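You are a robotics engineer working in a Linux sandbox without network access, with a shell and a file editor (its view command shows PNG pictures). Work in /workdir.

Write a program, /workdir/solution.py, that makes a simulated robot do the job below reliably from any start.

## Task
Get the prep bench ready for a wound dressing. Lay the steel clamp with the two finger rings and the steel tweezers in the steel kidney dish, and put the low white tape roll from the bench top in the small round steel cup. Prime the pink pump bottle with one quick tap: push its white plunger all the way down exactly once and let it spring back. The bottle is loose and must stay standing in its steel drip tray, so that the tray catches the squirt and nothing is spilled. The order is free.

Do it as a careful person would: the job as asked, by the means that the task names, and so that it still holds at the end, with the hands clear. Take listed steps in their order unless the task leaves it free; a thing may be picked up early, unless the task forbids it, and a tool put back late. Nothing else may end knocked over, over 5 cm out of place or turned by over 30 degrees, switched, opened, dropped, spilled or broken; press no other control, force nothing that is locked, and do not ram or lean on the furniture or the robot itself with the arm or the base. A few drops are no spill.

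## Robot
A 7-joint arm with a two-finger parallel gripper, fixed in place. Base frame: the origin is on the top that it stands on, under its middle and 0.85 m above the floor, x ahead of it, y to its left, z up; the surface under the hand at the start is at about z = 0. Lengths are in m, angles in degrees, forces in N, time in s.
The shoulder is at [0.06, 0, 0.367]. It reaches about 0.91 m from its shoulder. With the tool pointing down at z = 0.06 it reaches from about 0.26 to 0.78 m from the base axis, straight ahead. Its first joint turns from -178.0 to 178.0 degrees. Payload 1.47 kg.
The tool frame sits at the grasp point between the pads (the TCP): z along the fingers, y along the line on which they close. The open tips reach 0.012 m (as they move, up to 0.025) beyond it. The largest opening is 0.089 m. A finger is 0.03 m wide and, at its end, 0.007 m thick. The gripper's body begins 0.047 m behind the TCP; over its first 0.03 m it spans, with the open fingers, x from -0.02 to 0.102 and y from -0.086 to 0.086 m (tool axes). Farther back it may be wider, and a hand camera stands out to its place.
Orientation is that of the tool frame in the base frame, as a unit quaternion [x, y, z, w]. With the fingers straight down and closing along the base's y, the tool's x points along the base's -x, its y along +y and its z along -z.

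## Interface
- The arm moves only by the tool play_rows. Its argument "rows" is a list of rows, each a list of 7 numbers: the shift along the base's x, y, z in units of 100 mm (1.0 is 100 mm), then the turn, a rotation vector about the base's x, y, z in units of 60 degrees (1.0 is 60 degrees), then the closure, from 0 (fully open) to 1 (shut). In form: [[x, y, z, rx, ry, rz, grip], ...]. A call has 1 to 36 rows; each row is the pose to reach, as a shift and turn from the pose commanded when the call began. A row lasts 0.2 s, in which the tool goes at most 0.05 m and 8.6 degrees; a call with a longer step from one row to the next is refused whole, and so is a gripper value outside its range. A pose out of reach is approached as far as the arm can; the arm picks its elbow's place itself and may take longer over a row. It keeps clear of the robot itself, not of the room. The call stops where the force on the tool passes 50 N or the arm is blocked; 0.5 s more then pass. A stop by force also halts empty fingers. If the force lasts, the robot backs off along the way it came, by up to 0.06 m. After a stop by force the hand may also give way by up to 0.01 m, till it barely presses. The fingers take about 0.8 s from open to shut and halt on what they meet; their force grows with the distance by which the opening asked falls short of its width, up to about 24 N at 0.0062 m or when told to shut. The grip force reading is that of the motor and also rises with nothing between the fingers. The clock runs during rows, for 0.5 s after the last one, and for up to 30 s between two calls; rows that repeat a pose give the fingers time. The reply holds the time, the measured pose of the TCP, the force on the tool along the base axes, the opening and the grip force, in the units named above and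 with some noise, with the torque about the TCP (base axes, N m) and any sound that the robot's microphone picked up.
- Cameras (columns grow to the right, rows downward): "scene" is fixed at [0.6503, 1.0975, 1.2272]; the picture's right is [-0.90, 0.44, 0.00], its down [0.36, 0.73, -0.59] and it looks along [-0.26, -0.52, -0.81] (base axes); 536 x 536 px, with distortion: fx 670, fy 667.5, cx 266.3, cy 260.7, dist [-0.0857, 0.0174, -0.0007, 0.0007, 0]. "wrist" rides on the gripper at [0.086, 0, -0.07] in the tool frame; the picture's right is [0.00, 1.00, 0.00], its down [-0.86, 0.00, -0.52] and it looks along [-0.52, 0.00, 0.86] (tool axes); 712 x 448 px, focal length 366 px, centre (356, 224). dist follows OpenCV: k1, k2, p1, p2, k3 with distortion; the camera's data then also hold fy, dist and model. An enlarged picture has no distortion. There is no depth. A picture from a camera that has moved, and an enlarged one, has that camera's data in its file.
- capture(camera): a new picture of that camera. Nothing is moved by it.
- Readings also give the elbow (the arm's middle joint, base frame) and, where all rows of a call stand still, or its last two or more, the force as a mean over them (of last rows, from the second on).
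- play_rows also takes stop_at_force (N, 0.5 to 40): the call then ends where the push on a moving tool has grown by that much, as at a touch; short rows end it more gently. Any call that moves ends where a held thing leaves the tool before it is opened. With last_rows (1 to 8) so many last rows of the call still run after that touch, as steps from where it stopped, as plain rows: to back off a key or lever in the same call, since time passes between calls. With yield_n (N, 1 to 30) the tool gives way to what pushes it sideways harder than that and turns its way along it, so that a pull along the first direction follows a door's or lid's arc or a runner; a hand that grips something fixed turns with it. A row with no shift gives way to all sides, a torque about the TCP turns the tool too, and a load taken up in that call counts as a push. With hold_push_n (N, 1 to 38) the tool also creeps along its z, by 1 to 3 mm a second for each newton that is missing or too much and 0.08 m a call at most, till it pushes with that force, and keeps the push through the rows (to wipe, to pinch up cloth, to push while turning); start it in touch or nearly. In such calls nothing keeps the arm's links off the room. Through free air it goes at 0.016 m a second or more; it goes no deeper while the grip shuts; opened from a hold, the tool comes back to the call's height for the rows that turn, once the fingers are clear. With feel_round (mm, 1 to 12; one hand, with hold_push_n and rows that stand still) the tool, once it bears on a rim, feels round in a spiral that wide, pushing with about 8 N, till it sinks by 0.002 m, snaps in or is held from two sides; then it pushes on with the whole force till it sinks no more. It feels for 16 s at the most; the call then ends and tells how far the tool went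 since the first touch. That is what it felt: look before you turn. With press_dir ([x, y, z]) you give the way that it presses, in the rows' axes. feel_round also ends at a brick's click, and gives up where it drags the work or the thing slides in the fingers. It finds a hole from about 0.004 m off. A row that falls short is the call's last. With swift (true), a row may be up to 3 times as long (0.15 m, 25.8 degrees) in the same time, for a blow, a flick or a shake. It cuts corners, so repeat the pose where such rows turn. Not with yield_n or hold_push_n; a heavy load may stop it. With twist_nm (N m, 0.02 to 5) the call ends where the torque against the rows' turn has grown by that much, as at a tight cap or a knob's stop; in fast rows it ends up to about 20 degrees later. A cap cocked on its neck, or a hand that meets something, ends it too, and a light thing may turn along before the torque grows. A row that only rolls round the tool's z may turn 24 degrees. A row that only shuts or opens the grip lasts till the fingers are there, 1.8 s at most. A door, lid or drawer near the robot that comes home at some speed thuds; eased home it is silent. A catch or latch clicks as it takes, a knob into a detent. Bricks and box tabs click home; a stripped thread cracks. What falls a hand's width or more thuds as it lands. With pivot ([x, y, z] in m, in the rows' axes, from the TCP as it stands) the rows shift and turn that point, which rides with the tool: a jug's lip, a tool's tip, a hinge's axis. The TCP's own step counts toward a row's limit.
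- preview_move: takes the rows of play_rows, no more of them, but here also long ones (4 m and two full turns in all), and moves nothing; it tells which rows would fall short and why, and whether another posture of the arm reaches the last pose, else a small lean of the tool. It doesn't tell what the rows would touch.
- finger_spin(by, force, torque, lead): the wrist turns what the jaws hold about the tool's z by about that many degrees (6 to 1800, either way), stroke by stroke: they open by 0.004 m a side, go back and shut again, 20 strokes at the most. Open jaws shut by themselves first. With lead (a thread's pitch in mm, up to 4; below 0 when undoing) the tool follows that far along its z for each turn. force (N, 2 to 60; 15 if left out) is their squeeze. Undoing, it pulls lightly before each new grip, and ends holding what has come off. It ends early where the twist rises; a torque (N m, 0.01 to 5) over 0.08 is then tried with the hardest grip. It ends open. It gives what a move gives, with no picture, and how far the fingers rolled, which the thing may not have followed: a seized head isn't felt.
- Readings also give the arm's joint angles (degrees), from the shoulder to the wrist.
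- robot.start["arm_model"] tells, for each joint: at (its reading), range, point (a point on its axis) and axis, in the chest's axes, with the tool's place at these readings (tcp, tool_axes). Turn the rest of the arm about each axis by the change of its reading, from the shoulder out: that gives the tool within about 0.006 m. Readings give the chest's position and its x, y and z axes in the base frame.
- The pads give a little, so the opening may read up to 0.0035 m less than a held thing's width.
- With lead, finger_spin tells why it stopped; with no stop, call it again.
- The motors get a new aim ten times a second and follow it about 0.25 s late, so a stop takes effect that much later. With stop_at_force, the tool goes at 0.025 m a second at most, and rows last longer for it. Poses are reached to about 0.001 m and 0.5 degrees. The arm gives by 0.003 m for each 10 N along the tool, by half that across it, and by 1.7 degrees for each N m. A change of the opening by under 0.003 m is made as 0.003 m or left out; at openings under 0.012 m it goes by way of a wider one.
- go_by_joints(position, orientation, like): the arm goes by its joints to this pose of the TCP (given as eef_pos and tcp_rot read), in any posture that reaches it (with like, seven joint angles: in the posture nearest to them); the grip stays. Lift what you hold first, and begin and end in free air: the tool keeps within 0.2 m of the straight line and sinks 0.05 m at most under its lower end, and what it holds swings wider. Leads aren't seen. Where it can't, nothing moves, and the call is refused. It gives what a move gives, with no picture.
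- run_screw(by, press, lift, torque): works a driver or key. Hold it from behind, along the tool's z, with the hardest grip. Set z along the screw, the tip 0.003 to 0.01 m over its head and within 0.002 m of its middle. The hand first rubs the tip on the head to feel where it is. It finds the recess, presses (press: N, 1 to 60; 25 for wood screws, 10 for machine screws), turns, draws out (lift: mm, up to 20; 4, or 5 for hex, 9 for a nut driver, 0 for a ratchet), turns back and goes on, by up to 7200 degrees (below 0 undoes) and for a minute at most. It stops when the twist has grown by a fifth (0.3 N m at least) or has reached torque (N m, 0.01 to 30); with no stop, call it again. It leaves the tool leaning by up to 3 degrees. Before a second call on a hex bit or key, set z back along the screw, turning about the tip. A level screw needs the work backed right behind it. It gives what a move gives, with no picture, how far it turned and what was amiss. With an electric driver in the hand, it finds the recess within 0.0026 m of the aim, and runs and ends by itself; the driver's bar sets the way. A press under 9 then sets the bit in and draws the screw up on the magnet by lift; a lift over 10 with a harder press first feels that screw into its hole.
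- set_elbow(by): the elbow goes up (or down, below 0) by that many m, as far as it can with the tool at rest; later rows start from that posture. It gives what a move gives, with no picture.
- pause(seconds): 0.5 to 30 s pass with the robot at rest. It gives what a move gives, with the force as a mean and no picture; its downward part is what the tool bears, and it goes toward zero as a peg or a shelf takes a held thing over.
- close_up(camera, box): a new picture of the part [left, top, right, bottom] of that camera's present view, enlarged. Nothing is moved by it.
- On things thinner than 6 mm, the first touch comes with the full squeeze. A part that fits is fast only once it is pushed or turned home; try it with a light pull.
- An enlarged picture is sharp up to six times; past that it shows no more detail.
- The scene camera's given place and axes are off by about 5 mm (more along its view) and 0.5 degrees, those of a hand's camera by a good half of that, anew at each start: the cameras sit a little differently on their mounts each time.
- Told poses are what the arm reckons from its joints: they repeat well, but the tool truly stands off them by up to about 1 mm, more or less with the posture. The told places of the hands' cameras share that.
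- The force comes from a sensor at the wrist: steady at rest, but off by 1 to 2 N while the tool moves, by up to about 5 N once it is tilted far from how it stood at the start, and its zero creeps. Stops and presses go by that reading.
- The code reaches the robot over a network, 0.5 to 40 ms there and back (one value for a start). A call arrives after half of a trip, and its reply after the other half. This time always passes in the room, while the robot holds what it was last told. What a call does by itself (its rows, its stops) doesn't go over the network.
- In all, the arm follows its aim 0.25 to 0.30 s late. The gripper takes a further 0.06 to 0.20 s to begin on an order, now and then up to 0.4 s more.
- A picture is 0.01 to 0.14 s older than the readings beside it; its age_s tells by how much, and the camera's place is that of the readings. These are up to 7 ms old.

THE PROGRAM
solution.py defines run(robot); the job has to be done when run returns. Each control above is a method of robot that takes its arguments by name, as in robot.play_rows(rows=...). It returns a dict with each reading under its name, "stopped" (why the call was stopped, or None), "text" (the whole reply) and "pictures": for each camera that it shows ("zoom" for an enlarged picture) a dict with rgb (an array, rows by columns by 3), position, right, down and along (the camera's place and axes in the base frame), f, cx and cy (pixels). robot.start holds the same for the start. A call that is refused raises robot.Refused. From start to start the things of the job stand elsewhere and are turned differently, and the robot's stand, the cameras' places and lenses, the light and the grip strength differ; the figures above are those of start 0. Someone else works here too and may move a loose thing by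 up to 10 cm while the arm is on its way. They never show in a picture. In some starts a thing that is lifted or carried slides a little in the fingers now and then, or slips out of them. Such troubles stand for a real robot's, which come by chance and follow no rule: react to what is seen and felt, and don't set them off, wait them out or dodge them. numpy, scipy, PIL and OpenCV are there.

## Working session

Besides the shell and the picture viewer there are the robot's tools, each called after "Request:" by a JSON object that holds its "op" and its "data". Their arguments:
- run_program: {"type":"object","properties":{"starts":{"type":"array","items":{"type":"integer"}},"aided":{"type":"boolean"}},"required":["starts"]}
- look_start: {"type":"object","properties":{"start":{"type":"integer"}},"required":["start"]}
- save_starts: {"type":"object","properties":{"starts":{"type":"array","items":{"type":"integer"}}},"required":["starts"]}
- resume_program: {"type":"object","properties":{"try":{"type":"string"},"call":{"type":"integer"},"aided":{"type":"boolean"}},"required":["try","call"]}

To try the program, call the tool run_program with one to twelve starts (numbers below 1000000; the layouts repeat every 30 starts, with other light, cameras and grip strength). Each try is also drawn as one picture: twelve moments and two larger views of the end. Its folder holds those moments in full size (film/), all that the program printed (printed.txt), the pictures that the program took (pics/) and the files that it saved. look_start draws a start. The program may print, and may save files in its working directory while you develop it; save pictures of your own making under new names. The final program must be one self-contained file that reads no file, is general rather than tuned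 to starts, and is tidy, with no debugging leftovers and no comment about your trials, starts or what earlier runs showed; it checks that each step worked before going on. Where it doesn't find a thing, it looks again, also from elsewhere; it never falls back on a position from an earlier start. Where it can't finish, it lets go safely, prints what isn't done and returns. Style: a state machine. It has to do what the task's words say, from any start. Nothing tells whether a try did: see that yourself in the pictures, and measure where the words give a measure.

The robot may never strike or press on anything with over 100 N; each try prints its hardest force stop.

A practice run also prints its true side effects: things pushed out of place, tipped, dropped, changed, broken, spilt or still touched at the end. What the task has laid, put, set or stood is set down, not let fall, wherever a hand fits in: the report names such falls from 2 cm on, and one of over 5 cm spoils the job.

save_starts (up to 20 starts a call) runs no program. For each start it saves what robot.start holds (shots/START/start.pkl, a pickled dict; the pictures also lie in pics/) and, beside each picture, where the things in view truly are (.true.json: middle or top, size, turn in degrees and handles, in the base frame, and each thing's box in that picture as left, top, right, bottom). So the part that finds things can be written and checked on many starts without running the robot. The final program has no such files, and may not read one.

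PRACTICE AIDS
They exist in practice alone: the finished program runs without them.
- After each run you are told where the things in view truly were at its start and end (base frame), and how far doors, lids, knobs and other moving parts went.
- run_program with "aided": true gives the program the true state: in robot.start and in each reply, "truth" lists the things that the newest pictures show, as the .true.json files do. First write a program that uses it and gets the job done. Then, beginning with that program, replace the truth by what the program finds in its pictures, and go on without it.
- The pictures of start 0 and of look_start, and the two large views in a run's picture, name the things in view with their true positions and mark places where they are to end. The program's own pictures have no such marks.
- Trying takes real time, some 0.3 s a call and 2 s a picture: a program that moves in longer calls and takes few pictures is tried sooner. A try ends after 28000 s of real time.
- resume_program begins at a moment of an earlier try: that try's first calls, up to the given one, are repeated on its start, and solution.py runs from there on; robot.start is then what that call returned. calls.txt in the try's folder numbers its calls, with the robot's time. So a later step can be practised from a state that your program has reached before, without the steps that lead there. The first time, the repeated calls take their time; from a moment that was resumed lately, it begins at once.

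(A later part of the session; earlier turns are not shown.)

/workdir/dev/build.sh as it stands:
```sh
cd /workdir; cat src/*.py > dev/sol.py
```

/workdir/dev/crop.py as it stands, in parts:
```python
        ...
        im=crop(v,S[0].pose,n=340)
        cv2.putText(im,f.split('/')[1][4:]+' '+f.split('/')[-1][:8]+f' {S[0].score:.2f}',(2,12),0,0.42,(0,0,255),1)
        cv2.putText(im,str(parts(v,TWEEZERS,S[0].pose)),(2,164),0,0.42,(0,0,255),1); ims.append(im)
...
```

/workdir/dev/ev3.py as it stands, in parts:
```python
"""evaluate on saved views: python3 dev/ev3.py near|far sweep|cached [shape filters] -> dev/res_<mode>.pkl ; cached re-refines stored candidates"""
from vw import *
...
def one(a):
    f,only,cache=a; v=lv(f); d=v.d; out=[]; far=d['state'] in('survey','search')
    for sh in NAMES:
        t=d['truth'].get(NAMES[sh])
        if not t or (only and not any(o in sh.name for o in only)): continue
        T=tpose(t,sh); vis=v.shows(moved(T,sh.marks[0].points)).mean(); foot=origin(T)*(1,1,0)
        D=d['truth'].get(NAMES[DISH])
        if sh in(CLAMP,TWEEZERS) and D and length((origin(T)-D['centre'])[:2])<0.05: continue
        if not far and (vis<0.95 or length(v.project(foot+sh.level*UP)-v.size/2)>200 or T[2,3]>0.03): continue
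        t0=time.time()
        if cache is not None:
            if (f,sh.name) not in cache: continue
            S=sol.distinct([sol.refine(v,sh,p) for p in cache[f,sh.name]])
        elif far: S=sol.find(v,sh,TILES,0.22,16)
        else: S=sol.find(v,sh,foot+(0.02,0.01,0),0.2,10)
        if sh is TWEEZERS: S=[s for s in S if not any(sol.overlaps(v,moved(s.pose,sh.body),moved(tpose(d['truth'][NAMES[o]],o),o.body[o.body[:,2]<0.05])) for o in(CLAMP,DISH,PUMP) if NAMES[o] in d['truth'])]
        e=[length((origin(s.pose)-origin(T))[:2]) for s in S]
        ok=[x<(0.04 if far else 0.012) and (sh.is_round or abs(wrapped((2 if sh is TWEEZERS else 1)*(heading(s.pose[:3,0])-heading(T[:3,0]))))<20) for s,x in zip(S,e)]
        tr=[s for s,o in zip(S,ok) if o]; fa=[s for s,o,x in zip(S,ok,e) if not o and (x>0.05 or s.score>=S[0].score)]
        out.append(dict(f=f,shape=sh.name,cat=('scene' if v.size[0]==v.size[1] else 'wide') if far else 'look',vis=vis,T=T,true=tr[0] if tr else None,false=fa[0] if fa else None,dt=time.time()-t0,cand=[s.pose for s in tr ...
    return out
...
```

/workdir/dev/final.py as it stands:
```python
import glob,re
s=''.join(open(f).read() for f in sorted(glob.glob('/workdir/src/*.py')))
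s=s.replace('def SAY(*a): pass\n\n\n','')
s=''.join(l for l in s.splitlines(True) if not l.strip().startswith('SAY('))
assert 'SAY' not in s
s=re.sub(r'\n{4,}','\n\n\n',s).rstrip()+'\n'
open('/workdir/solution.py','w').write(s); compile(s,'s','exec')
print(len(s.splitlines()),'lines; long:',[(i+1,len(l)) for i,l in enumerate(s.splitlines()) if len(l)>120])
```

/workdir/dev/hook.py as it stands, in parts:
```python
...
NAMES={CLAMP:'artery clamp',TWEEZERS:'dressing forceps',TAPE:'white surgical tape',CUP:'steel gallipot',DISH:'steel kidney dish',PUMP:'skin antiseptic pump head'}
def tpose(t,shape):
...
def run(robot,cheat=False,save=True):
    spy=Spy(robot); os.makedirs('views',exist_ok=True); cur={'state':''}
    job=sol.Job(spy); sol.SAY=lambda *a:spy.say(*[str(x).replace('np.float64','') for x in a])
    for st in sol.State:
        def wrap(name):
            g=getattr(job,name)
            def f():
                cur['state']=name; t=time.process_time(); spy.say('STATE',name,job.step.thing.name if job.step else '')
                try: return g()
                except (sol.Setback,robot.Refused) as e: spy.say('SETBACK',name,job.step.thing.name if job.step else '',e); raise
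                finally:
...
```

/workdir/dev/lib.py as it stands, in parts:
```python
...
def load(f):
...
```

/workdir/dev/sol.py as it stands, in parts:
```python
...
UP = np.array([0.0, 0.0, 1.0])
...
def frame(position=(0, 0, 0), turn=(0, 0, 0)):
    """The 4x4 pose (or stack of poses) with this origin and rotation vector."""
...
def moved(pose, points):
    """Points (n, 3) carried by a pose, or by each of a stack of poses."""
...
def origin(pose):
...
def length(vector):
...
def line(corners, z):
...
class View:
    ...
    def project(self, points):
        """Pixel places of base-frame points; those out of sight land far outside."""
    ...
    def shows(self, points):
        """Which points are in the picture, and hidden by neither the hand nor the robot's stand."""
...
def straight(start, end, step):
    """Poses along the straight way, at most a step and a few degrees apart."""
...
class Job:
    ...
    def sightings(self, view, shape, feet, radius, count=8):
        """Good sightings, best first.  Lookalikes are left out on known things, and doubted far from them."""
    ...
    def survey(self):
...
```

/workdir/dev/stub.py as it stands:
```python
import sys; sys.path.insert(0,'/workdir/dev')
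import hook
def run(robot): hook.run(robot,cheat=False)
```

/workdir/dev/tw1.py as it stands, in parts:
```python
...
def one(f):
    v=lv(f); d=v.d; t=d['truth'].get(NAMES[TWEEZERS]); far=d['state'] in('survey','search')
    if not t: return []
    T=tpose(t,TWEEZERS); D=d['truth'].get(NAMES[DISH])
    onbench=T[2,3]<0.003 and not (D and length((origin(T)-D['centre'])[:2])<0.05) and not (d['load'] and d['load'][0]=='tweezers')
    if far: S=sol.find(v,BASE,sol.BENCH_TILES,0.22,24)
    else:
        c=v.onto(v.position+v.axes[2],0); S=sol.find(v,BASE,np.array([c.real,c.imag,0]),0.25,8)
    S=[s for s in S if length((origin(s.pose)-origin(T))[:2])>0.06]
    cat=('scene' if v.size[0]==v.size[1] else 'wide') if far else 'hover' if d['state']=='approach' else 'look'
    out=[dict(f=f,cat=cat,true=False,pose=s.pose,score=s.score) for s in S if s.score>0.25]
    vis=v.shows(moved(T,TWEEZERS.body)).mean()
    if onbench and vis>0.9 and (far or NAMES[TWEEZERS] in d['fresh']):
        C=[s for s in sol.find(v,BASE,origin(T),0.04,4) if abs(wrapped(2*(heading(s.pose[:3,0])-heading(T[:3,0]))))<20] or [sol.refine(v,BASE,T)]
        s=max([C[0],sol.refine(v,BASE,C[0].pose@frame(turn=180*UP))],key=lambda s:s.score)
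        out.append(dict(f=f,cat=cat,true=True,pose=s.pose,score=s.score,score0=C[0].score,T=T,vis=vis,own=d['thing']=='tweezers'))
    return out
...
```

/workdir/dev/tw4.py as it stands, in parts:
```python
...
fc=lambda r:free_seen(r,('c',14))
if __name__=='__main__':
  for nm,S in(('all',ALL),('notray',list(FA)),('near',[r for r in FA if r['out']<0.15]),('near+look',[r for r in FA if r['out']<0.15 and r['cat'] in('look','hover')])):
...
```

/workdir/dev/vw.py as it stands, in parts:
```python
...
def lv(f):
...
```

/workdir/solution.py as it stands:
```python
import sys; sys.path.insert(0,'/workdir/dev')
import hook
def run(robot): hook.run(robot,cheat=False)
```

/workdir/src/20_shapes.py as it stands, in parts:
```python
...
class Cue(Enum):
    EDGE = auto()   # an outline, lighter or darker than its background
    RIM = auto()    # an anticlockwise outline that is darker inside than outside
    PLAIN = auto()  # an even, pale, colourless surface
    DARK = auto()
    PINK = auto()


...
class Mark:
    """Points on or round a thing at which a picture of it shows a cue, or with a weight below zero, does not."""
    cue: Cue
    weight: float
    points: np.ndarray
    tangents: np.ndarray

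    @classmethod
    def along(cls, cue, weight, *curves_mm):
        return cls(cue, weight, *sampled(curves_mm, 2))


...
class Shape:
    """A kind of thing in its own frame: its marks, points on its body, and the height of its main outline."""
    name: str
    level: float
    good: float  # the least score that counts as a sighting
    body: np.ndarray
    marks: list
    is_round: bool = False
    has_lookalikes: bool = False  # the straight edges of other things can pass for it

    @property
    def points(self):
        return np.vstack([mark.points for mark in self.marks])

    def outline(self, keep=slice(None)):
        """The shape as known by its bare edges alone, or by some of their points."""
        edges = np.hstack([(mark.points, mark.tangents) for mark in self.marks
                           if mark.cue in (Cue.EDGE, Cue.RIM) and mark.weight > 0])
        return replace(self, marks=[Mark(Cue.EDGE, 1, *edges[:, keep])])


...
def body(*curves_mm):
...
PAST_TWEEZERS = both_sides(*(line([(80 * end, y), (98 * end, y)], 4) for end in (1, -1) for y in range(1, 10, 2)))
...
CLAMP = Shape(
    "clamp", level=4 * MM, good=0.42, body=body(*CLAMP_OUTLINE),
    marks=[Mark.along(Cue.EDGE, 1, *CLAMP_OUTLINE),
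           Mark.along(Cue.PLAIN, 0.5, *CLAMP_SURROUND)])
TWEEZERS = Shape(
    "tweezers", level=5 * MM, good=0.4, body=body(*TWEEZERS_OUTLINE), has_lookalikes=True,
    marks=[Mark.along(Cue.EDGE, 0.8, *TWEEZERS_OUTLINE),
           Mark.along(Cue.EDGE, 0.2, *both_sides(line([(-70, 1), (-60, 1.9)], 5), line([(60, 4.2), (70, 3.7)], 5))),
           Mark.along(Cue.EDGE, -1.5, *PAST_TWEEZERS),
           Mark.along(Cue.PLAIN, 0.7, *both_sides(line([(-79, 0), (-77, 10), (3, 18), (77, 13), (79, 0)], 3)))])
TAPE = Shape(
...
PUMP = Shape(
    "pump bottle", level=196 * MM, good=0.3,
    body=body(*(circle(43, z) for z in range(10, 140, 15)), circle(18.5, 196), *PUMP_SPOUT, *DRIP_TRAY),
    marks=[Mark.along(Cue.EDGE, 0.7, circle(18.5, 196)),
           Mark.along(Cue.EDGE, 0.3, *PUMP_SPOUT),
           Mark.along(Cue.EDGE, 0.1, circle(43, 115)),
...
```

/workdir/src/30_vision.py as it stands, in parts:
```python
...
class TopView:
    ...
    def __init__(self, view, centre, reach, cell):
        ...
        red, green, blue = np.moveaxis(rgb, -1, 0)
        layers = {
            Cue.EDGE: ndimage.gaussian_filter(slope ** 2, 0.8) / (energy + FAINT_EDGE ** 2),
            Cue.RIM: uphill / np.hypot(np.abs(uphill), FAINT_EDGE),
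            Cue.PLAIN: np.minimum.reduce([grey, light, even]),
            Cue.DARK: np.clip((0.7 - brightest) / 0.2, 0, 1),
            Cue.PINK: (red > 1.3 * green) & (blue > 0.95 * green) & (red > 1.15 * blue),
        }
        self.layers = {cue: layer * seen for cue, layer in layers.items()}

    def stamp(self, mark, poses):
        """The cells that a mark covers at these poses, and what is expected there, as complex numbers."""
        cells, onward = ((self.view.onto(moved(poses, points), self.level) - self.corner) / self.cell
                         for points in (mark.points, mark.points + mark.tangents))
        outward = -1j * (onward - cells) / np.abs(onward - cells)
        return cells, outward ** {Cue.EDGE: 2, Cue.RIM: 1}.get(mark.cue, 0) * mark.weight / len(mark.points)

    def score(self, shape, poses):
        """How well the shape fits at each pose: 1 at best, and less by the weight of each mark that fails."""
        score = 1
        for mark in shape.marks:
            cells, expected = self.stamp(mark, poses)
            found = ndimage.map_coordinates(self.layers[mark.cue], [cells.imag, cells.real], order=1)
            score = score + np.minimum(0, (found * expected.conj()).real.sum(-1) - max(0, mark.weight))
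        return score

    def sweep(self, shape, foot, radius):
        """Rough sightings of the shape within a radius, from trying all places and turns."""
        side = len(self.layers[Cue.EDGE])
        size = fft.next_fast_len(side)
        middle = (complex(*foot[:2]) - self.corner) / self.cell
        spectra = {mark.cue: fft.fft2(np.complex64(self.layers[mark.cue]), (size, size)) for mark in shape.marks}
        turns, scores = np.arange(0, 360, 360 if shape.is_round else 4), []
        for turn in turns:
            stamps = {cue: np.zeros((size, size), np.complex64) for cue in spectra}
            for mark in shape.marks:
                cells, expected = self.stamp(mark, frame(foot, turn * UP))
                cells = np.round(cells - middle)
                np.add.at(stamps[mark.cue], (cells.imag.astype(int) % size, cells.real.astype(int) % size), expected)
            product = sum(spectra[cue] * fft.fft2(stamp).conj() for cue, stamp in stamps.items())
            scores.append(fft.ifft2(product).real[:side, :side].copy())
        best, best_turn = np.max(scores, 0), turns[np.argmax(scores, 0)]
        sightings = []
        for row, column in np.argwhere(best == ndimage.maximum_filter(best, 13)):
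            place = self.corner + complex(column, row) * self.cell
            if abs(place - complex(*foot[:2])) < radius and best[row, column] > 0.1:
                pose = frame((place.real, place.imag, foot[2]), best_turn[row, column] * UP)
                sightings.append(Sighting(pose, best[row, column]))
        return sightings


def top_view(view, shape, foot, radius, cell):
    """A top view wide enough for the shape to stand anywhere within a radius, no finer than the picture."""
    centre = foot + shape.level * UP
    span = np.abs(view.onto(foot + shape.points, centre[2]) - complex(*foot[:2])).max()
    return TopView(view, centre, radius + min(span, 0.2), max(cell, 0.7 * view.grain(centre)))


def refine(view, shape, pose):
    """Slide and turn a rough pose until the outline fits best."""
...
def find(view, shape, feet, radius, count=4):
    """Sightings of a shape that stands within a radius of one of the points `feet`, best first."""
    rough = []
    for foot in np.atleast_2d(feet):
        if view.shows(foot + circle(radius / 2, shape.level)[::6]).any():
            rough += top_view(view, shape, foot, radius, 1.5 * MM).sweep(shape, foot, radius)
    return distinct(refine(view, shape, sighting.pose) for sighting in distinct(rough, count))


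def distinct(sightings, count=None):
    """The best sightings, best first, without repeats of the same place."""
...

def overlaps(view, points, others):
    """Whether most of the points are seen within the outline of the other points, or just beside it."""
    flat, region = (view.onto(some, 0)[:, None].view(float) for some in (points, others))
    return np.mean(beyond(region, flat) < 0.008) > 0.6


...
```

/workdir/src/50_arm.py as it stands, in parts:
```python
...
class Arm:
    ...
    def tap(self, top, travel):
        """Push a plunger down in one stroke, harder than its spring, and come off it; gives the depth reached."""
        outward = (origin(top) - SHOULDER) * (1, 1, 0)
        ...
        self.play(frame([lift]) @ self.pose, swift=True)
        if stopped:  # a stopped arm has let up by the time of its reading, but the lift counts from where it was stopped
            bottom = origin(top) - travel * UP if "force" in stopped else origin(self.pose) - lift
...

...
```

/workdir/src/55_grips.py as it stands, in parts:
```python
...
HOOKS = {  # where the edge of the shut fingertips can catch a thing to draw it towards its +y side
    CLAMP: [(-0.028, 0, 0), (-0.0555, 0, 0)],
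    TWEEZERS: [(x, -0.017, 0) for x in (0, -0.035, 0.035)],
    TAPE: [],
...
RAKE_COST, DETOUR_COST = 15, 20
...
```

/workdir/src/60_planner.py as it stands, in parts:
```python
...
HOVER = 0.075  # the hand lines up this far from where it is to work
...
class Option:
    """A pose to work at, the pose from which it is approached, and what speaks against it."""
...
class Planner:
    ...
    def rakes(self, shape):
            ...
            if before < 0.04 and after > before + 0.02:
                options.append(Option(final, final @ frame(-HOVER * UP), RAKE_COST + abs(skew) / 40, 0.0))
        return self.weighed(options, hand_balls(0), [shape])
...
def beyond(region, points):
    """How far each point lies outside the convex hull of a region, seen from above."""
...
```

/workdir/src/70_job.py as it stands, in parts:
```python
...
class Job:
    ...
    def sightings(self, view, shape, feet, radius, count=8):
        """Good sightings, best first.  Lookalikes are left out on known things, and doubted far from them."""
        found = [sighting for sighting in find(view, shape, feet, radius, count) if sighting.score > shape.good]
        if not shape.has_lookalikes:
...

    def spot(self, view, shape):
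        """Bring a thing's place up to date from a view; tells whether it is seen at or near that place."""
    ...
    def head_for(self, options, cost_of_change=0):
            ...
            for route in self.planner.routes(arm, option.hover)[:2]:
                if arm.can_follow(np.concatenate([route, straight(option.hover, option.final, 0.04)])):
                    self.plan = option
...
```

```bash
cd /workdir && python3 - <<'E'
import re
def sub(f,a,b):
    s=open(f).read(); assert s.count(a)==1,(f,a,s.count(a)); open(f,'w').write(s.replace(a,b))
f='src/20_shapes.py'
sub(f,'''    DARK = auto()
''','''    FREE = auto()   # plain, as far as it can be seen
    DARK = auto()
''')
sub(f,'shows a cue, or with a weight below zero, does not."""','shows a cue."""')
sub(f,'''    has_lookalikes: bool = False  # the straight edges of other things can pass for it

''','''    ends: tuple = ()  # marks round its ends, one of which holds at every point, unlike round the edge of a box

    @property
    def has_lookalikes(self):
        return bool(self.ends)

''')
sub(f,'''        edges = np.hstack([(mark.points, mark.tangents) for mark in self.marks
                           if mark.cue in (Cue.EDGE, Cue.RIM) and mark.weight > 0])
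        return replace(self, marks=[Mark(Cue.EDGE, 1, *edges[:, keep])])''','''        edges = np.hstack([(mark.points, mark.tangents) for mark in self.marks if mark.cue in (Cue.EDGE, Cue.RIM)])
        return replace(self, marks=[Mark(Cue.EDGE, 1, *edges[:, keep])], ends=())''')
s=open(f).read()
s=re.sub(r'PAST_TWEEZERS = .*\n','TWEEZERS_END = line([(0, 23), (82, 17), (84, 0), (82, -17), (0, -23)], 3)\n',s); open(f,'w').write(s)
sub(f,', has_lookalikes=True,',',')
sub(f,'''           Mark.along(Cue.EDGE, -1.5, *PAST_TWEEZERS),
''','')
sub(f,'''(77, 13), (79, 0)], 3)))])''','''(77, 13), (79, 0)], 3)))],
    ends=tuple(Mark.along(Cue.FREE, 0.5, TWEEZERS_END * (way, 1, 1)) for way in (1, -1)))''')
f='src/30_vision.py'
sub(f,'''layer * seen for cue, layer in layers.items()}
''','''layer * seen for cue, layer in layers.items()}
        self.layers[Cue.FREE] = np.where(seen, layers[Cue.PLAIN], 0.7)
''')
s=open(f).read()
a=s.index("        return cells, outward **"); b=s.index("    def sweep(")
s=s[:a]+'''        return cells, outward ** {Cue.EDGE: 2, Cue.RIM: 1}.get(mark.cue, 0) * mark.weight

    def misses(self, mark, poses):
        """How much of the mark's weight is lost at each of its points."""
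        cells, expected = self.stamp(mark, poses)
        found = ndimage.map_coordinates(self.layers[mark.cue], [cells.imag, cells.real], order=1)
        return mark.weight - (found * expected.conj()).real

    def score(self, shape, poses):
        """How well the shape fits at each pose: 1 at best, and less by the weight of each mark that fails."""
        score = 1 - sum(self.misses(mark, poses).mean(-1) for mark in shape.marks)
        if shape.ends:
            score -= np.min([self.misses(end, poses).max(-1) for end in shape.ends], axis=0)
        return score

'''+s[b:]
a=s.index("                cells = np.round(cells - middle)"); b=s.index("            product = sum(")
s=s[:a]+'''                columns, rows = (np.round(part(cells - middle)).astype(int) % size for part in (np.real, np.imag))
                np.add.at(stamps[mark.cue], (rows, columns), expected / len(cells))
'''+s[b:]
a=s.index("        sightings = []\n        for row, column"); b=s.index("def top_view(")
s=s[:a]+'''        rows, columns = np.nonzero((best == ndimage.maximum_filter(best, 13)) & (best > 0.1))
        places = self.corner + (columns + 1j * rows) * self.cell
        feet = np.column_stack([places.real, places.imag, np.full(len(places), foot[2])])
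        poses = [frame(place, turn * UP) for place, turn in zip(feet, best_turn[rows, columns])
                 if length(place - foot) < radius]
        return list(map(Sighting, poses, self.score(shape, np.array(poses)))) if poses else []


'''+s[b:]
open(f,'w').write(s)
sub(f,'''def overlaps(view, points, others):
    """Whether most of the points are seen within the outline of the other points, or just beside it."""''','''def overlaps(view, points, others, margin):
    """Whether most of the points are seen within the outline of the other points, or within a margin round it."""''')
sub(f,'< 0.008) > 0.6','< margin) > 0.6')
f='src/70_job.py'
s=open(f).read()
a=s.index("        found = [sighting for sighting in find(view, shape, feet"); b=s.index("    def spot(")
s=s[:a]+'''        found = find(view, shape, feet, radius, count)
        if shape.has_lookalikes:
            for other in self.places.keys() - {shape}:
                outline = moved(self.places[other], other.body[other.body[:, 2] < 0.05])
                margin = 0.03 if other is PUMP else 0.008
                found = [s for s in found if not overlaps(view, moved(s.pose, shape.body), outline, margin)]
            for sighting in found:
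                sighting.score /= 1 + (beyond(self.planner.open_sky, origin(sighting.pose)) / 0.2) ** 2
        return distinct(sighting for sighting in found if sighting.score > shape.good)

'''+s[b:]
open(f,'w').write(s)
sub(f,'straight(option.hover, option.final, 0.04)','straight(option.hover, option.final, 0.01)')
f='src/55_grips.py'
sub(f,'''    CLAMP: [(-0.028, 0, 0), (-0.0555, 0, 0)],
    TWEEZERS: [(x, -0.017, 0) for x in (0, -0.035, 0.035)],''','''    CLAMP: [(-0.028, 0, 0), (-0.0555, 0, 0), (-0.0555, 0.017, 0), (0.05, -0.012, 0)],
    TWEEZERS: [(x, -0.017, 0) for x in (0, -0.035, 0.035, -0.055, 0.055)],''')
sub('src/60_planner.py','''                options.append(Option(final, final @ frame(-HOVER * UP), RAKE_COST + abs(skew) / 40, 0.0))''','''                cost = RAKE_COST + abs(skew) / 40 + 30 * abs(hook[1])
                options.append(Option(final, final @ frame(-HOVER * UP), cost, 0.0))''')
sub('dev/ev3.py',"o.body[o.body[:,2]<0.05])) for o","o.body[o.body[:,2]<0.05]),0.03 if o is PUMP else 0.008) for o")
E
sh dev/build.sh; time R='runs/025*' python3 dev/ev3.py far sweep tweezers
```

```text
tweezers  scene n=26 true 0.58 0.58 0.58 0.58 med 0.73 | false 0.44 0.37 0.37 | err 7.6 29.4 9.2s
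tweezers  wide  n= 7 true 0.48 0.65 0.67 0.73 med 0.73 | false 0.51 0.36 0.35 | err 2.6 4.0 4.3s
real	3m5.880s
user	5m49.943s
sys	0m12.156s
```

```bash
cd /workdir && cat > dev/ev9.py <<'E'
"""whole first survey on saved views, then tweezers spots"""
from vw import *
ST=pickle.load(open('shots/0/start.pkl','rb'))
def one(r):
    A=sorted(glob.glob(r+'/*.pkl')); V=[lv(f) for f in A[:2]]
    if 'survey' not in A[1]: return ''
    class Rb: start={**ST,'eef_pos':origin(V[0].d['pose'])}
    job=sol.Job(Rb); it=iter(V); job.arm.panorama=lambda *a:next(it); said=[]; sol.SAY=lambda *a:said.append(a); job.survey(); o=[r.split('/')[1]]
    for sh,n in NAMES.items():
        t=V[1].d['truth'].get(n)
        if sh not in job.places: o.append(f'{sh.name}:none'+('' if t else '(unseen)'))
        elif t and length((origin(job.places[sh])-origin(tpose(t,sh)))[:2])>0.04: o.append(f'{sh.name}:WRONG')
    o.append(str(said[-1][2]).replace('np.float64','').replace('(','').replace(')',''))
    for f in A:
        if 'approach' in f or 'inspect' in f:
            v=lv(f); t=v.d['truth'].get(NAMES[TWEEZERS])
            if v.d['thing']!='tweezers' or not t or v.d['load']: continue
            T=tpose(t,TWEEZERS)
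            if 'inspect' in f and length(v.project(origin(T))-v.size/2)>90 or v.shows(moved(T,TWEEZERS.body)).mean()<0.5: continue
            S=job.sightings(v,TWEEZERS,origin(T)+(0.01,0.01,0),0.16)
            o.append('MISS' if not S else f'{S[0].score:.2f}'[1:] if length(origin(S[0].pose-T))<0.02 else 'WRONG')
    return ' '.join(o)
if __name__=='__main__':
    from multiprocessing import Pool
    last={}
    for r in sorted(glob.glob(os.environ.get('R','runs/*')+'/views')): last[r.split('_start')[1]]=r
    with Pool(2) as p:
        for l in p.imap(one,last.values()): print(l,flush=True)
E
python3 dev/ev9.py > dev/ev9.txt 2>&1; cat dev/ev9.txt
```

```text
Still running in the background as job /tmp/bash_jobs.1000/1e8647b6407f (pid 6872).
```

```bash
cd /workdir && cat dev/ev9.txt
```

```text
009_start1 [[0.79], []] .85 .82 .82 .93
010_start0 [[0.46], []] .71 .68 .69 .89
010_start2 [[0.66], []] .68 .63 .70 .85 .93
010_start3 [[0.74], [0.65, 0.6]] .61 .56 .54 .77
010_start4 [[0.91], []] .54 .65 .57 .90
010_start5 [[0.72], [0.87]] .85 .72 .76 .57 .87
010_start6 [[0.68], []] .80 .66 .68 .87
010_start8 [[0.7], [0.55, 0.49]] .49 WRONG .49 .67
010_start9 [[0.62], []] .66 .67 .63 .65
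013_start11 [[0.8], [0.74]] .67 .74 .63 .78
017_start12 [[0.72], [0.54, 0.44]] .71 .69 .64 .83
017_start13 [[0.82], [0.78]] .74 .79 .79 .86
016_start16 [[0.87, 0.42], [0.63]] .73 .83 .75 .90
017_start17 [[0.82], [0.69]] MISS .53 .47 .85
014_start10 [[0.82], [0.72]] .76 .81 .65 .80
014_start14 [[0.84], [0.52]] .58 .63 .64 .72
014_start18 [[0.9], [0.89]] .65 .72 .66 .88
014_start19 [[0.65, 0.62, 0.54], [0.92]] .81 .85 .76 .87
015_start39 [[], [0.76]] .63 .66 .64 .69
016_start42 [[0.93], [0.56, 0.54]] .81 .80 .77 .92
015_start46 [[], [0.8]] .60 .76 .55 .92
017_start31 [[0.66, 0.54], [0.86]] .61 .64 .63 .88
017_start32 [[], [0.92]] .69 .70 .69 .90
017_start33 [[0.72], [0.73]] .62 .60 .62 .65
017_start34 [[0.89], [0.72]] .70 .73 .68 .91
017_start7 [[0.71], [0.82]] .73 .78 .74 .91
022_start30 [[], [0.64]]
022_start35 [[], [0.88]] .89 .88 .88 .81 .74 .71 .87
022_start36 [[0.76], [0.79]] .67 .62 .55 .83
022_start38 [[0.6, 0.53], [0.72]] .62 .64 .59 .74
022_start40 [[0.73], [0.62]] .65 .71 .52 .73
022_start41 [[0.9], [0.72]] .73 .80 .62 .70
022_start43 [[0.87], [0.72]] .68 .73 .60 .66
022_start44 [[0.64], [0.79]] .60 .62 .60 .79
022_start47 [[], [0.67]] .83 .82 .67 .64
022_start76 [[0.9], [0.62]] .74 .87 .77 .94
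025_start20 [[0.77], [0.76]] .80 .82 .78 .91
025_start22 clamp:none [[], [0.73]]
```

```bash
cd /workdir && tail -5 dev/ev9.txt; python3 - <<'E'
def sub(f,a,b):
    s=open(f).read(); assert s.count(a)==1,(f,a,s.count(a)); open(f,'w').write(s.replace(a,b))
sub('src/30_vision.py','''    return distinct(refine(view, shape, sighting.pose) for sighting in distinct(rough, count))''','''    ways_round = frame(turn=[0 * UP, 180 * UP] if shape.ends else [0 * UP])
    return distinct(refine(view, shape, sighting.pose @ way) for sighting in distinct(rough, count) for way in ways_round)''')
sub('src/30_vision.py','sighting.pose @ way) for sighting in distinct(rough, count)','guess.pose @ way) for guess in distinct(rough, count)')
E
sh dev/build.sh; cp dev/stub.py solution.py
```

```text
025_start23 [[0.85], [0.84]] .75 .84 .75 .81
025_start24 [[], [0.58, 0.57]] .56 .61 .55 .58
025_start26 [[], [0.71]] .68 .67 .55 .87
025_start27 [[0.65], [0.58]] .64 .68 .69 .74
025_start29 [[], [0.63]] .65 .68 .59 .87
```

Request:
{"op": "run_program", "data": {"starts": [26,22,37,45], "aided": true}}

```text
start 26: the program ran to its end; ended at 280 s after 215 calls; force stops 0; side effects: none; picture: runs/026_start26/film.png
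truly, at the start (base frame, m): artery clamp middle [0.124, 0.165, 0.003], turned 97.0 degrees; steel kidney dish middle [0.32, 0.557, 0.019], turned 47.0 degrees; dressing forceps middle [0.293, 0.335, 0.004], turned 29.0 degrees; white surgical tape middle [0.399, 0.315, 0.013], turned -85.0 degrees; steel gallipot middle [0.206, 0.388, 0.021], turned 84.0 degrees; skin antiseptic pump head middle [0.587, 0.531, 0.188], slid to -0.0 (shut 0.0, open 0.018)
truly, at the end (base frame, m): artery clamp middle [0.309, 0.559, 0.011], turned -143.0 degrees; steel kidney dish middle [0.325, 0.555, 0.019], turned 47.0 degrees; dressing forceps middle [0.328, 0.553, 0.007], turned 48.0 degrees; white surgical tape middle [0.205, 0.388, 0.017], turned -73.0 degrees; steel gallipot middle [0.206, 0.388, 0.021], turned 84.0 degrees; skin antiseptic pump head middle [0.587, 0.531, 0.188], slid to -0.0 (shut 0.0, open 0.018); skin antiseptic pump middle [0.601, 0.545, 0.082], turned -45.0 degrees; steel instrument tray middle [0.58, 0.524, 0.012], turned 45.0 degrees; specimen pot cap middle [0.452, 0.707, 0.063], turned 45.0 degrees; specimen pot middle [0.452, 0.707, 0.033], turned 45.0 degrees; beige surgical tape middle [0.488, 0.333, 0.013], turned -45.0 degrees; dermatoscope button middle [0.557, 0.829, 0.1], slid to -0.0 (shut 0.0, open 0.004); dermatoscope middle [0.544, 0.842, 0.089], turned 45.0 degrees
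truly, parts that move: skin antiseptic pump head slides from 0 (shut) to 18 (open) mm: -0 at the start, -0 to 10 on the way, -0 at the end; dosing pump start key slides from 0 (shut) to 4 (open) mm: -0 at the start, -0 to -0 on the way, -0 at the end; saline tank lid turns from 0 (shut) to 105 (open) degrees: -0 at the start, -0 to -0 on the way, -0 at the end; dermatoscope button slides from 0 (shut) to 4 (open) mm: -0 at the start, -0 to -0 on the way, -0 at the end; vortex speed dial turns from 0 (shut) to 200 (open) degrees: 0 at the start, 0 to 0 on the way, 0 at the end; vortex mixer switch turns from -7 (shut) to 7 (open) degrees: -7 at the start, -7 to -7 on the way, -7 at the end; top dressing drawer slides from 0 (shut) to 400 (open) mm: 0 at the start, 0 to 0 on the way, 0 at the end; top drug drawer slides from 0 (shut) to 400 (open) mm: 0 at the start, 0 to 0 on the way, 0 at the end
Done: lay the tweezers in the kidney dish.
Done: lay the clamp in the kidney dish.
Done: put the white tape roll in the steel cup.
Done: prime the pump bottle.

start 22: the program ran to its end; ended at 513 s after 455 calls; force stops 0; side effects: none; picture: runs/026_start22/film.png
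truly, at the start (base frame, m): artery clamp middle [1.194, -0.046, 0.003], turned -98.0 degrees; steel kidney dish middle [0.852, -0.167, 0.019], turned 177.0 degrees; dressing forceps middle [1.034, -0.022, 0.004], turned -89.0 degrees; white surgical tape middle [0.963, 0.068, 0.013], turned 119.0 degrees; steel gallipot middle [0.921, -0.046, 0.021], turned -33.0 degrees; skin antiseptic pump head middle [0.659, 0.04, 0.188], slid to -0.0 (shut 0.0, open 0.018); contact gel bottle middle [0.17, -0.31, 0.08], turned -180.0 degrees; theatre cap box middle [0.392, -0.521, 0.575], turned 180.0 degrees; vein finder button middle [0.332, -0.467, 0.126], slid to -0.0 (shut 0.0, open 0.004); vein finder middle [0.332, -0.485, 0.114], turned 180.0 degrees; gel warmer switch middle [0.17, -0.399, 0.028], turned to -7.0 degrees (shut -7.0, open 7.0); dermatoscope button middle [0.47, -0.192, 0.1], slid to -0.0 (shut 0.0, open 0.004); swab scale middle [0.325, -0.23, 0.009], turned -180.0 degrees; dermatoscope middle [0.47, -0.21, 0.089], turned -180.0 degrees; swab scale tare button middle [0.27, -0.144, 0.019], slid to -0.0 (shut 0.0, open 0.002); gel warmer middle [0.15, -0.468, 0.057], turned -180.0 degrees
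truly, at the end (base frame, m): artery clamp middle [1.194, -0.046, 0.003], turned -98.0 degrees; steel kidney dish middle [0.852, -0.167, 0.019], turned 177.0 degrees; dressing forceps middle [1.034, -0.022, 0.004], turned -89.0 degrees; white surgical tape middle [0.963, 0.068, 0.013], turned 119.0 degrees; steel gallipot middle [0.921, -0.046, 0.021], turned -33.0 degrees; skin antiseptic pump head middle [0.659, 0.04, 0.188], slid to -0.0 (shut 0.0, open 0.018); skin antiseptic pump middle [0.64, 0.04, 0.082], turned 90.0 degrees; steel instrument tray middle [0.67, 0.04, 0.012], turned 180.0 degrees; specimen pot cap middle [0.63, -0.18, 0.063], turned 180.0 degrees; dermatoscope button middle [0.47, -0.192, 0.1], slid to -0.0 (shut 0.0, open 0.004); specimen pot middle [0.63, -0.18, 0.033], turned -180.0 degrees; beige surgical tape middle [0.87, 0.11, 0.013], turned 90.0 degrees; dermatoscope middle [0.47, -0.21, 0.089], turned -180.0 degrees
truly, parts that move: skin antiseptic pump head slides from 0 (shut) to 18 (open) mm: -0 at the start, -0 to 18 on the way, -0 at the end; vein finder button slides from 0 (shut) to 4 (open) mm: -0 at the start, -0 to -0 on the way, -0 at the end; gel warmer switch turns from -7 (shut) to 7 (open) degrees: -7 at the start, -7 to -7 on the way, -7 at the end; dermatoscope button slides from 0 (shut) to 4 (open) mm: -0 at the start, -0 to -0 on the way, -0 at the end; swab scale tare button slides from 0 (shut) to 2 (open) mm: -0 at the start, -0 to -0 on the way, -0 at the end; dosing pump start key slides from 0 (shut) to 4 (open) mm: -0 at the start, -0 to -0 on the way, -0 at the end; saline tank lid turns from 0 (shut) to 105 (open) degrees: -0 at the start, -0 to -0 on the way, -0 at the end; label print key slides from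 0 (shut) to 4 (open) mm: -0 at the start, -0 to -0 on the way, -0 at the end
NOT done: lay the tweezers in the kidney dish; the place is out of reach, or there is no clear way to it.
NOT done: lay the clamp in the kidney dish; the clamp is nowhere to be seen.
NOT done: put the white tape roll in the steel cup; the place is out of reach, or there is no clear way to it.
Done: prime the pump bottle.

start 37: the program ran to its end; ended at 401 s after 364 calls; force stops 0; side effects: none; picture: runs/026_start37/film.png
truly, at the start (base frame, m): artery clamp middle [0.729, 0.844, 0.003], turned -103.0 degrees; steel kidney dish middle [0.531, 0.405, 0.019], turned 128.0 degrees; dressing forceps middle [0.567, 0.566, 0.004], turned 74.0 degrees; white surgical tape middle [0.567, 0.721, 0.013], turned 19.0 degrees; steel gallipot middle [0.693, 0.461, 0.021], turned 114.0 degrees; skin antiseptic pump head middle [0.296, 0.353, 0.188], slid to -0.0 (shut 0.0, open 0.018); dermatoscope button middle [0.327, 0.055, 0.1], slid to -0.0 (shut 0.0, open 0.004); label roll middle [0.608, -0.112, 0.547], turned -114.0 degrees; dermatoscope middle [0.339, 0.042, 0.089], turned -135.0 degrees; label roll middle [0.675, -0.044, 0.547], turned -155.0 degrees; theatre cap box middle [0.504, -0.233, 0.575], turned -135.0 degrees; specimen pot cap middle [0.431, 0.177, 0.063], turned -135.0 degrees
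truly, at the end (base frame, m): artery clamp middle [0.729, 0.844, 0.003], turned -103.0 degrees; steel kidney dish middle [0.532, 0.406, 0.019], turned 128.0 degrees; dressing forceps middle [0.535, 0.41, 0.007], turned 130.0 degrees; white surgical tape middle [0.567, 0.721, 0.013], turned 19.0 degrees; steel gallipot middle [0.693, 0.461, 0.021], turned 114.0 degrees; skin antiseptic pump head middle [0.296, 0.353, 0.188], slid to -0.0 (shut 0.0, open 0.018); skin antiseptic pump middle [0.283, 0.339, 0.082], turned 135.0 degrees; specimen pot cap middle [0.431, 0.177, 0.063], turned -135.0 degrees; steel instrument tray middle [0.304, 0.361, 0.012], turned -135.0 degrees; dermatoscope button middle [0.327, 0.055, 0.1], slid to -0.0 (shut 0.0, open 0.004); specimen pot middle [0.431, 0.177, 0.033], turned -135.0 degrees; dermatoscope middle [0.339, 0.042, 0.089], turned -135.0 degrees; beige surgical tape middle [0.396, 0.552, 0.013], turned 135.0 degrees; used syringe middle [0.445, 0.077, 0.011], turned -128.0 degrees
truly, parts that move: skin antiseptic pump head slides from 0 (shut) to 18 (open) mm: -0 at the start, -0 to 18 on the way, -0 at the end; dermatoscope button slides from 0 (shut) to 4 (open) mm: -0 at the start, -0 to -0 on the way, -0 at the end; dosing pump start key slides from 0 (shut) to 4 (open) mm: -0 at the start, -0 to -0 on the way, -0 at the end; saline tank lid turns from 0 (shut) to 105 (open) degrees: -0 at the start, -0 to -0 on the way, -0 at the end; label printer lid turns from 0 (shut) to 100 (open) degrees: -0 at the start, -0 to -0 on the way, -0 at the end; vortex speed dial turns from 0 (shut) to 200 (open) degrees: 0 at the start, 0 to 0 on the way, 0 at the end; vortex mixer switch turns from -7 (shut) to 7 (open) degrees: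 -7 at the start, -7 to -7 on the way, -7 at the end; dosing pump volume dial turns from 0 (shut) to 240 (open) degrees: 0 at the start, 0 to 0 on the way, 0 at the end
Done: lay the tweezers in the kidney dish.
NOT done: lay the clamp in the kidney dish; the place is out of reach, or there is no clear way to it.
NOT done: put the white tape roll in the steel cup; the place is out of reach, or there is no clear way to it.
Done: prime the pump bottle.

start 45: the program ran to its end; ended at 544 s after 464 calls; force stops 0; side effects: none; picture: runs/026_start45/film.png
truly, at the start (base frame, m): artery clamp middle [0.816, 0.82, 0.003], turned 172.0 degrees; steel kidney dish middle [0.531, 0.446, 0.019], turned -73.0 degrees; dressing forceps middle [0.738, 0.765, 0.004], turned 143.0 degrees; white surgical tape middle [0.657, 0.709, 0.013], turned 155.0 degrees; steel gallipot middle [0.774, 0.45, 0.021], turned 167.0 degrees; skin antiseptic pump head middle [0.296, 0.353, 0.188], slid to -0.0 (shut 0.0, open 0.018); skin antiseptic pump middle [0.283, 0.339, 0.082], turned 135.0 degrees
truly, at the end (base frame, m): artery clamp middle [0.816, 0.82, 0.003], turned 172.0 degrees; steel kidney dish middle [0.531, 0.446, 0.019], turned -73.0 degrees; dressing forceps middle [0.738, 0.765, 0.004], turned 143.0 degrees; white surgical tape middle [0.657, 0.709, 0.013], turned 155.0 degrees; steel gallipot middle [0.774, 0.45, 0.021], turned 167.0 degrees; skin antiseptic pump head middle [0.296, 0.353, 0.188], slid to -0.0 (shut 0.0, open 0.018); skin antiseptic pump middle [0.283, 0.339, 0.082], turned 135.0 degrees; steel instrument tray middle [0.304, 0.361, 0.012], turned -135.0 degrees; specimen pot cap middle [0.431, 0.177, 0.063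], turned -135.0 degrees; dermatoscope button middle [0.327, 0.055, 0.1], slid to -0.0 (shut 0.0, open 0.004); specimen pot middle [0.431, 0.177, 0.033], turned -135.0 degrees; dermatoscope middle [0.339, 0.042, 0.089], turned -135.0 degrees; beige surgical tape middle [0.396, 0.552, 0.013], turned 135.0 degrees
truly, parts that move: skin antiseptic pump head slides from 0 (shut) to 18 (open) mm: -0 at the start, -0 to 18 on the way, -0 at the end; dosing pump start key slides from 0 (shut) to 4 (open) mm: -0 at the start, -0 to -0 on the way, -0 at the end; saline tank lid turns from 0 (shut) to 105 (open) degrees: -0 at the start, -0 to -0 on the way, -0 at the end; vortex speed dial turns from 0 (shut) to 200 (open) degrees: 0 at the start, 0 to 0 on the way, 0 at the end; vortex mixer switch turns from -7 (shut) to 7 (open) degrees: -7 at the start, -7 to -7 on the way, -7 at the end; dosing pump volume dial turns from 0 (shut) to 240 (open) degrees: 0 at the start, 0 to 0 on the way, 0 at the end; dermatoscope button slides from 0 (shut) to 4 (open) mm: -0 at the start, -0 to -0 on the way, -0 at the end; top dressing drawer slides from 0 (shut) to 400 (open) mm: 0 at the start, 0 to 0 on the way, 0 at the end
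NOT done: lay the tweezers in the kidney dish; the place is out of reach, or there is no clear way to it.
NOT done: lay the clamp in the kidney dish; the place is out of reach, or there is no clear way to it.
NOT done: put the white tape roll in the steel cup; the place is out of reach, or there is no clear way to it.
Done: prime the pump bottle.
```

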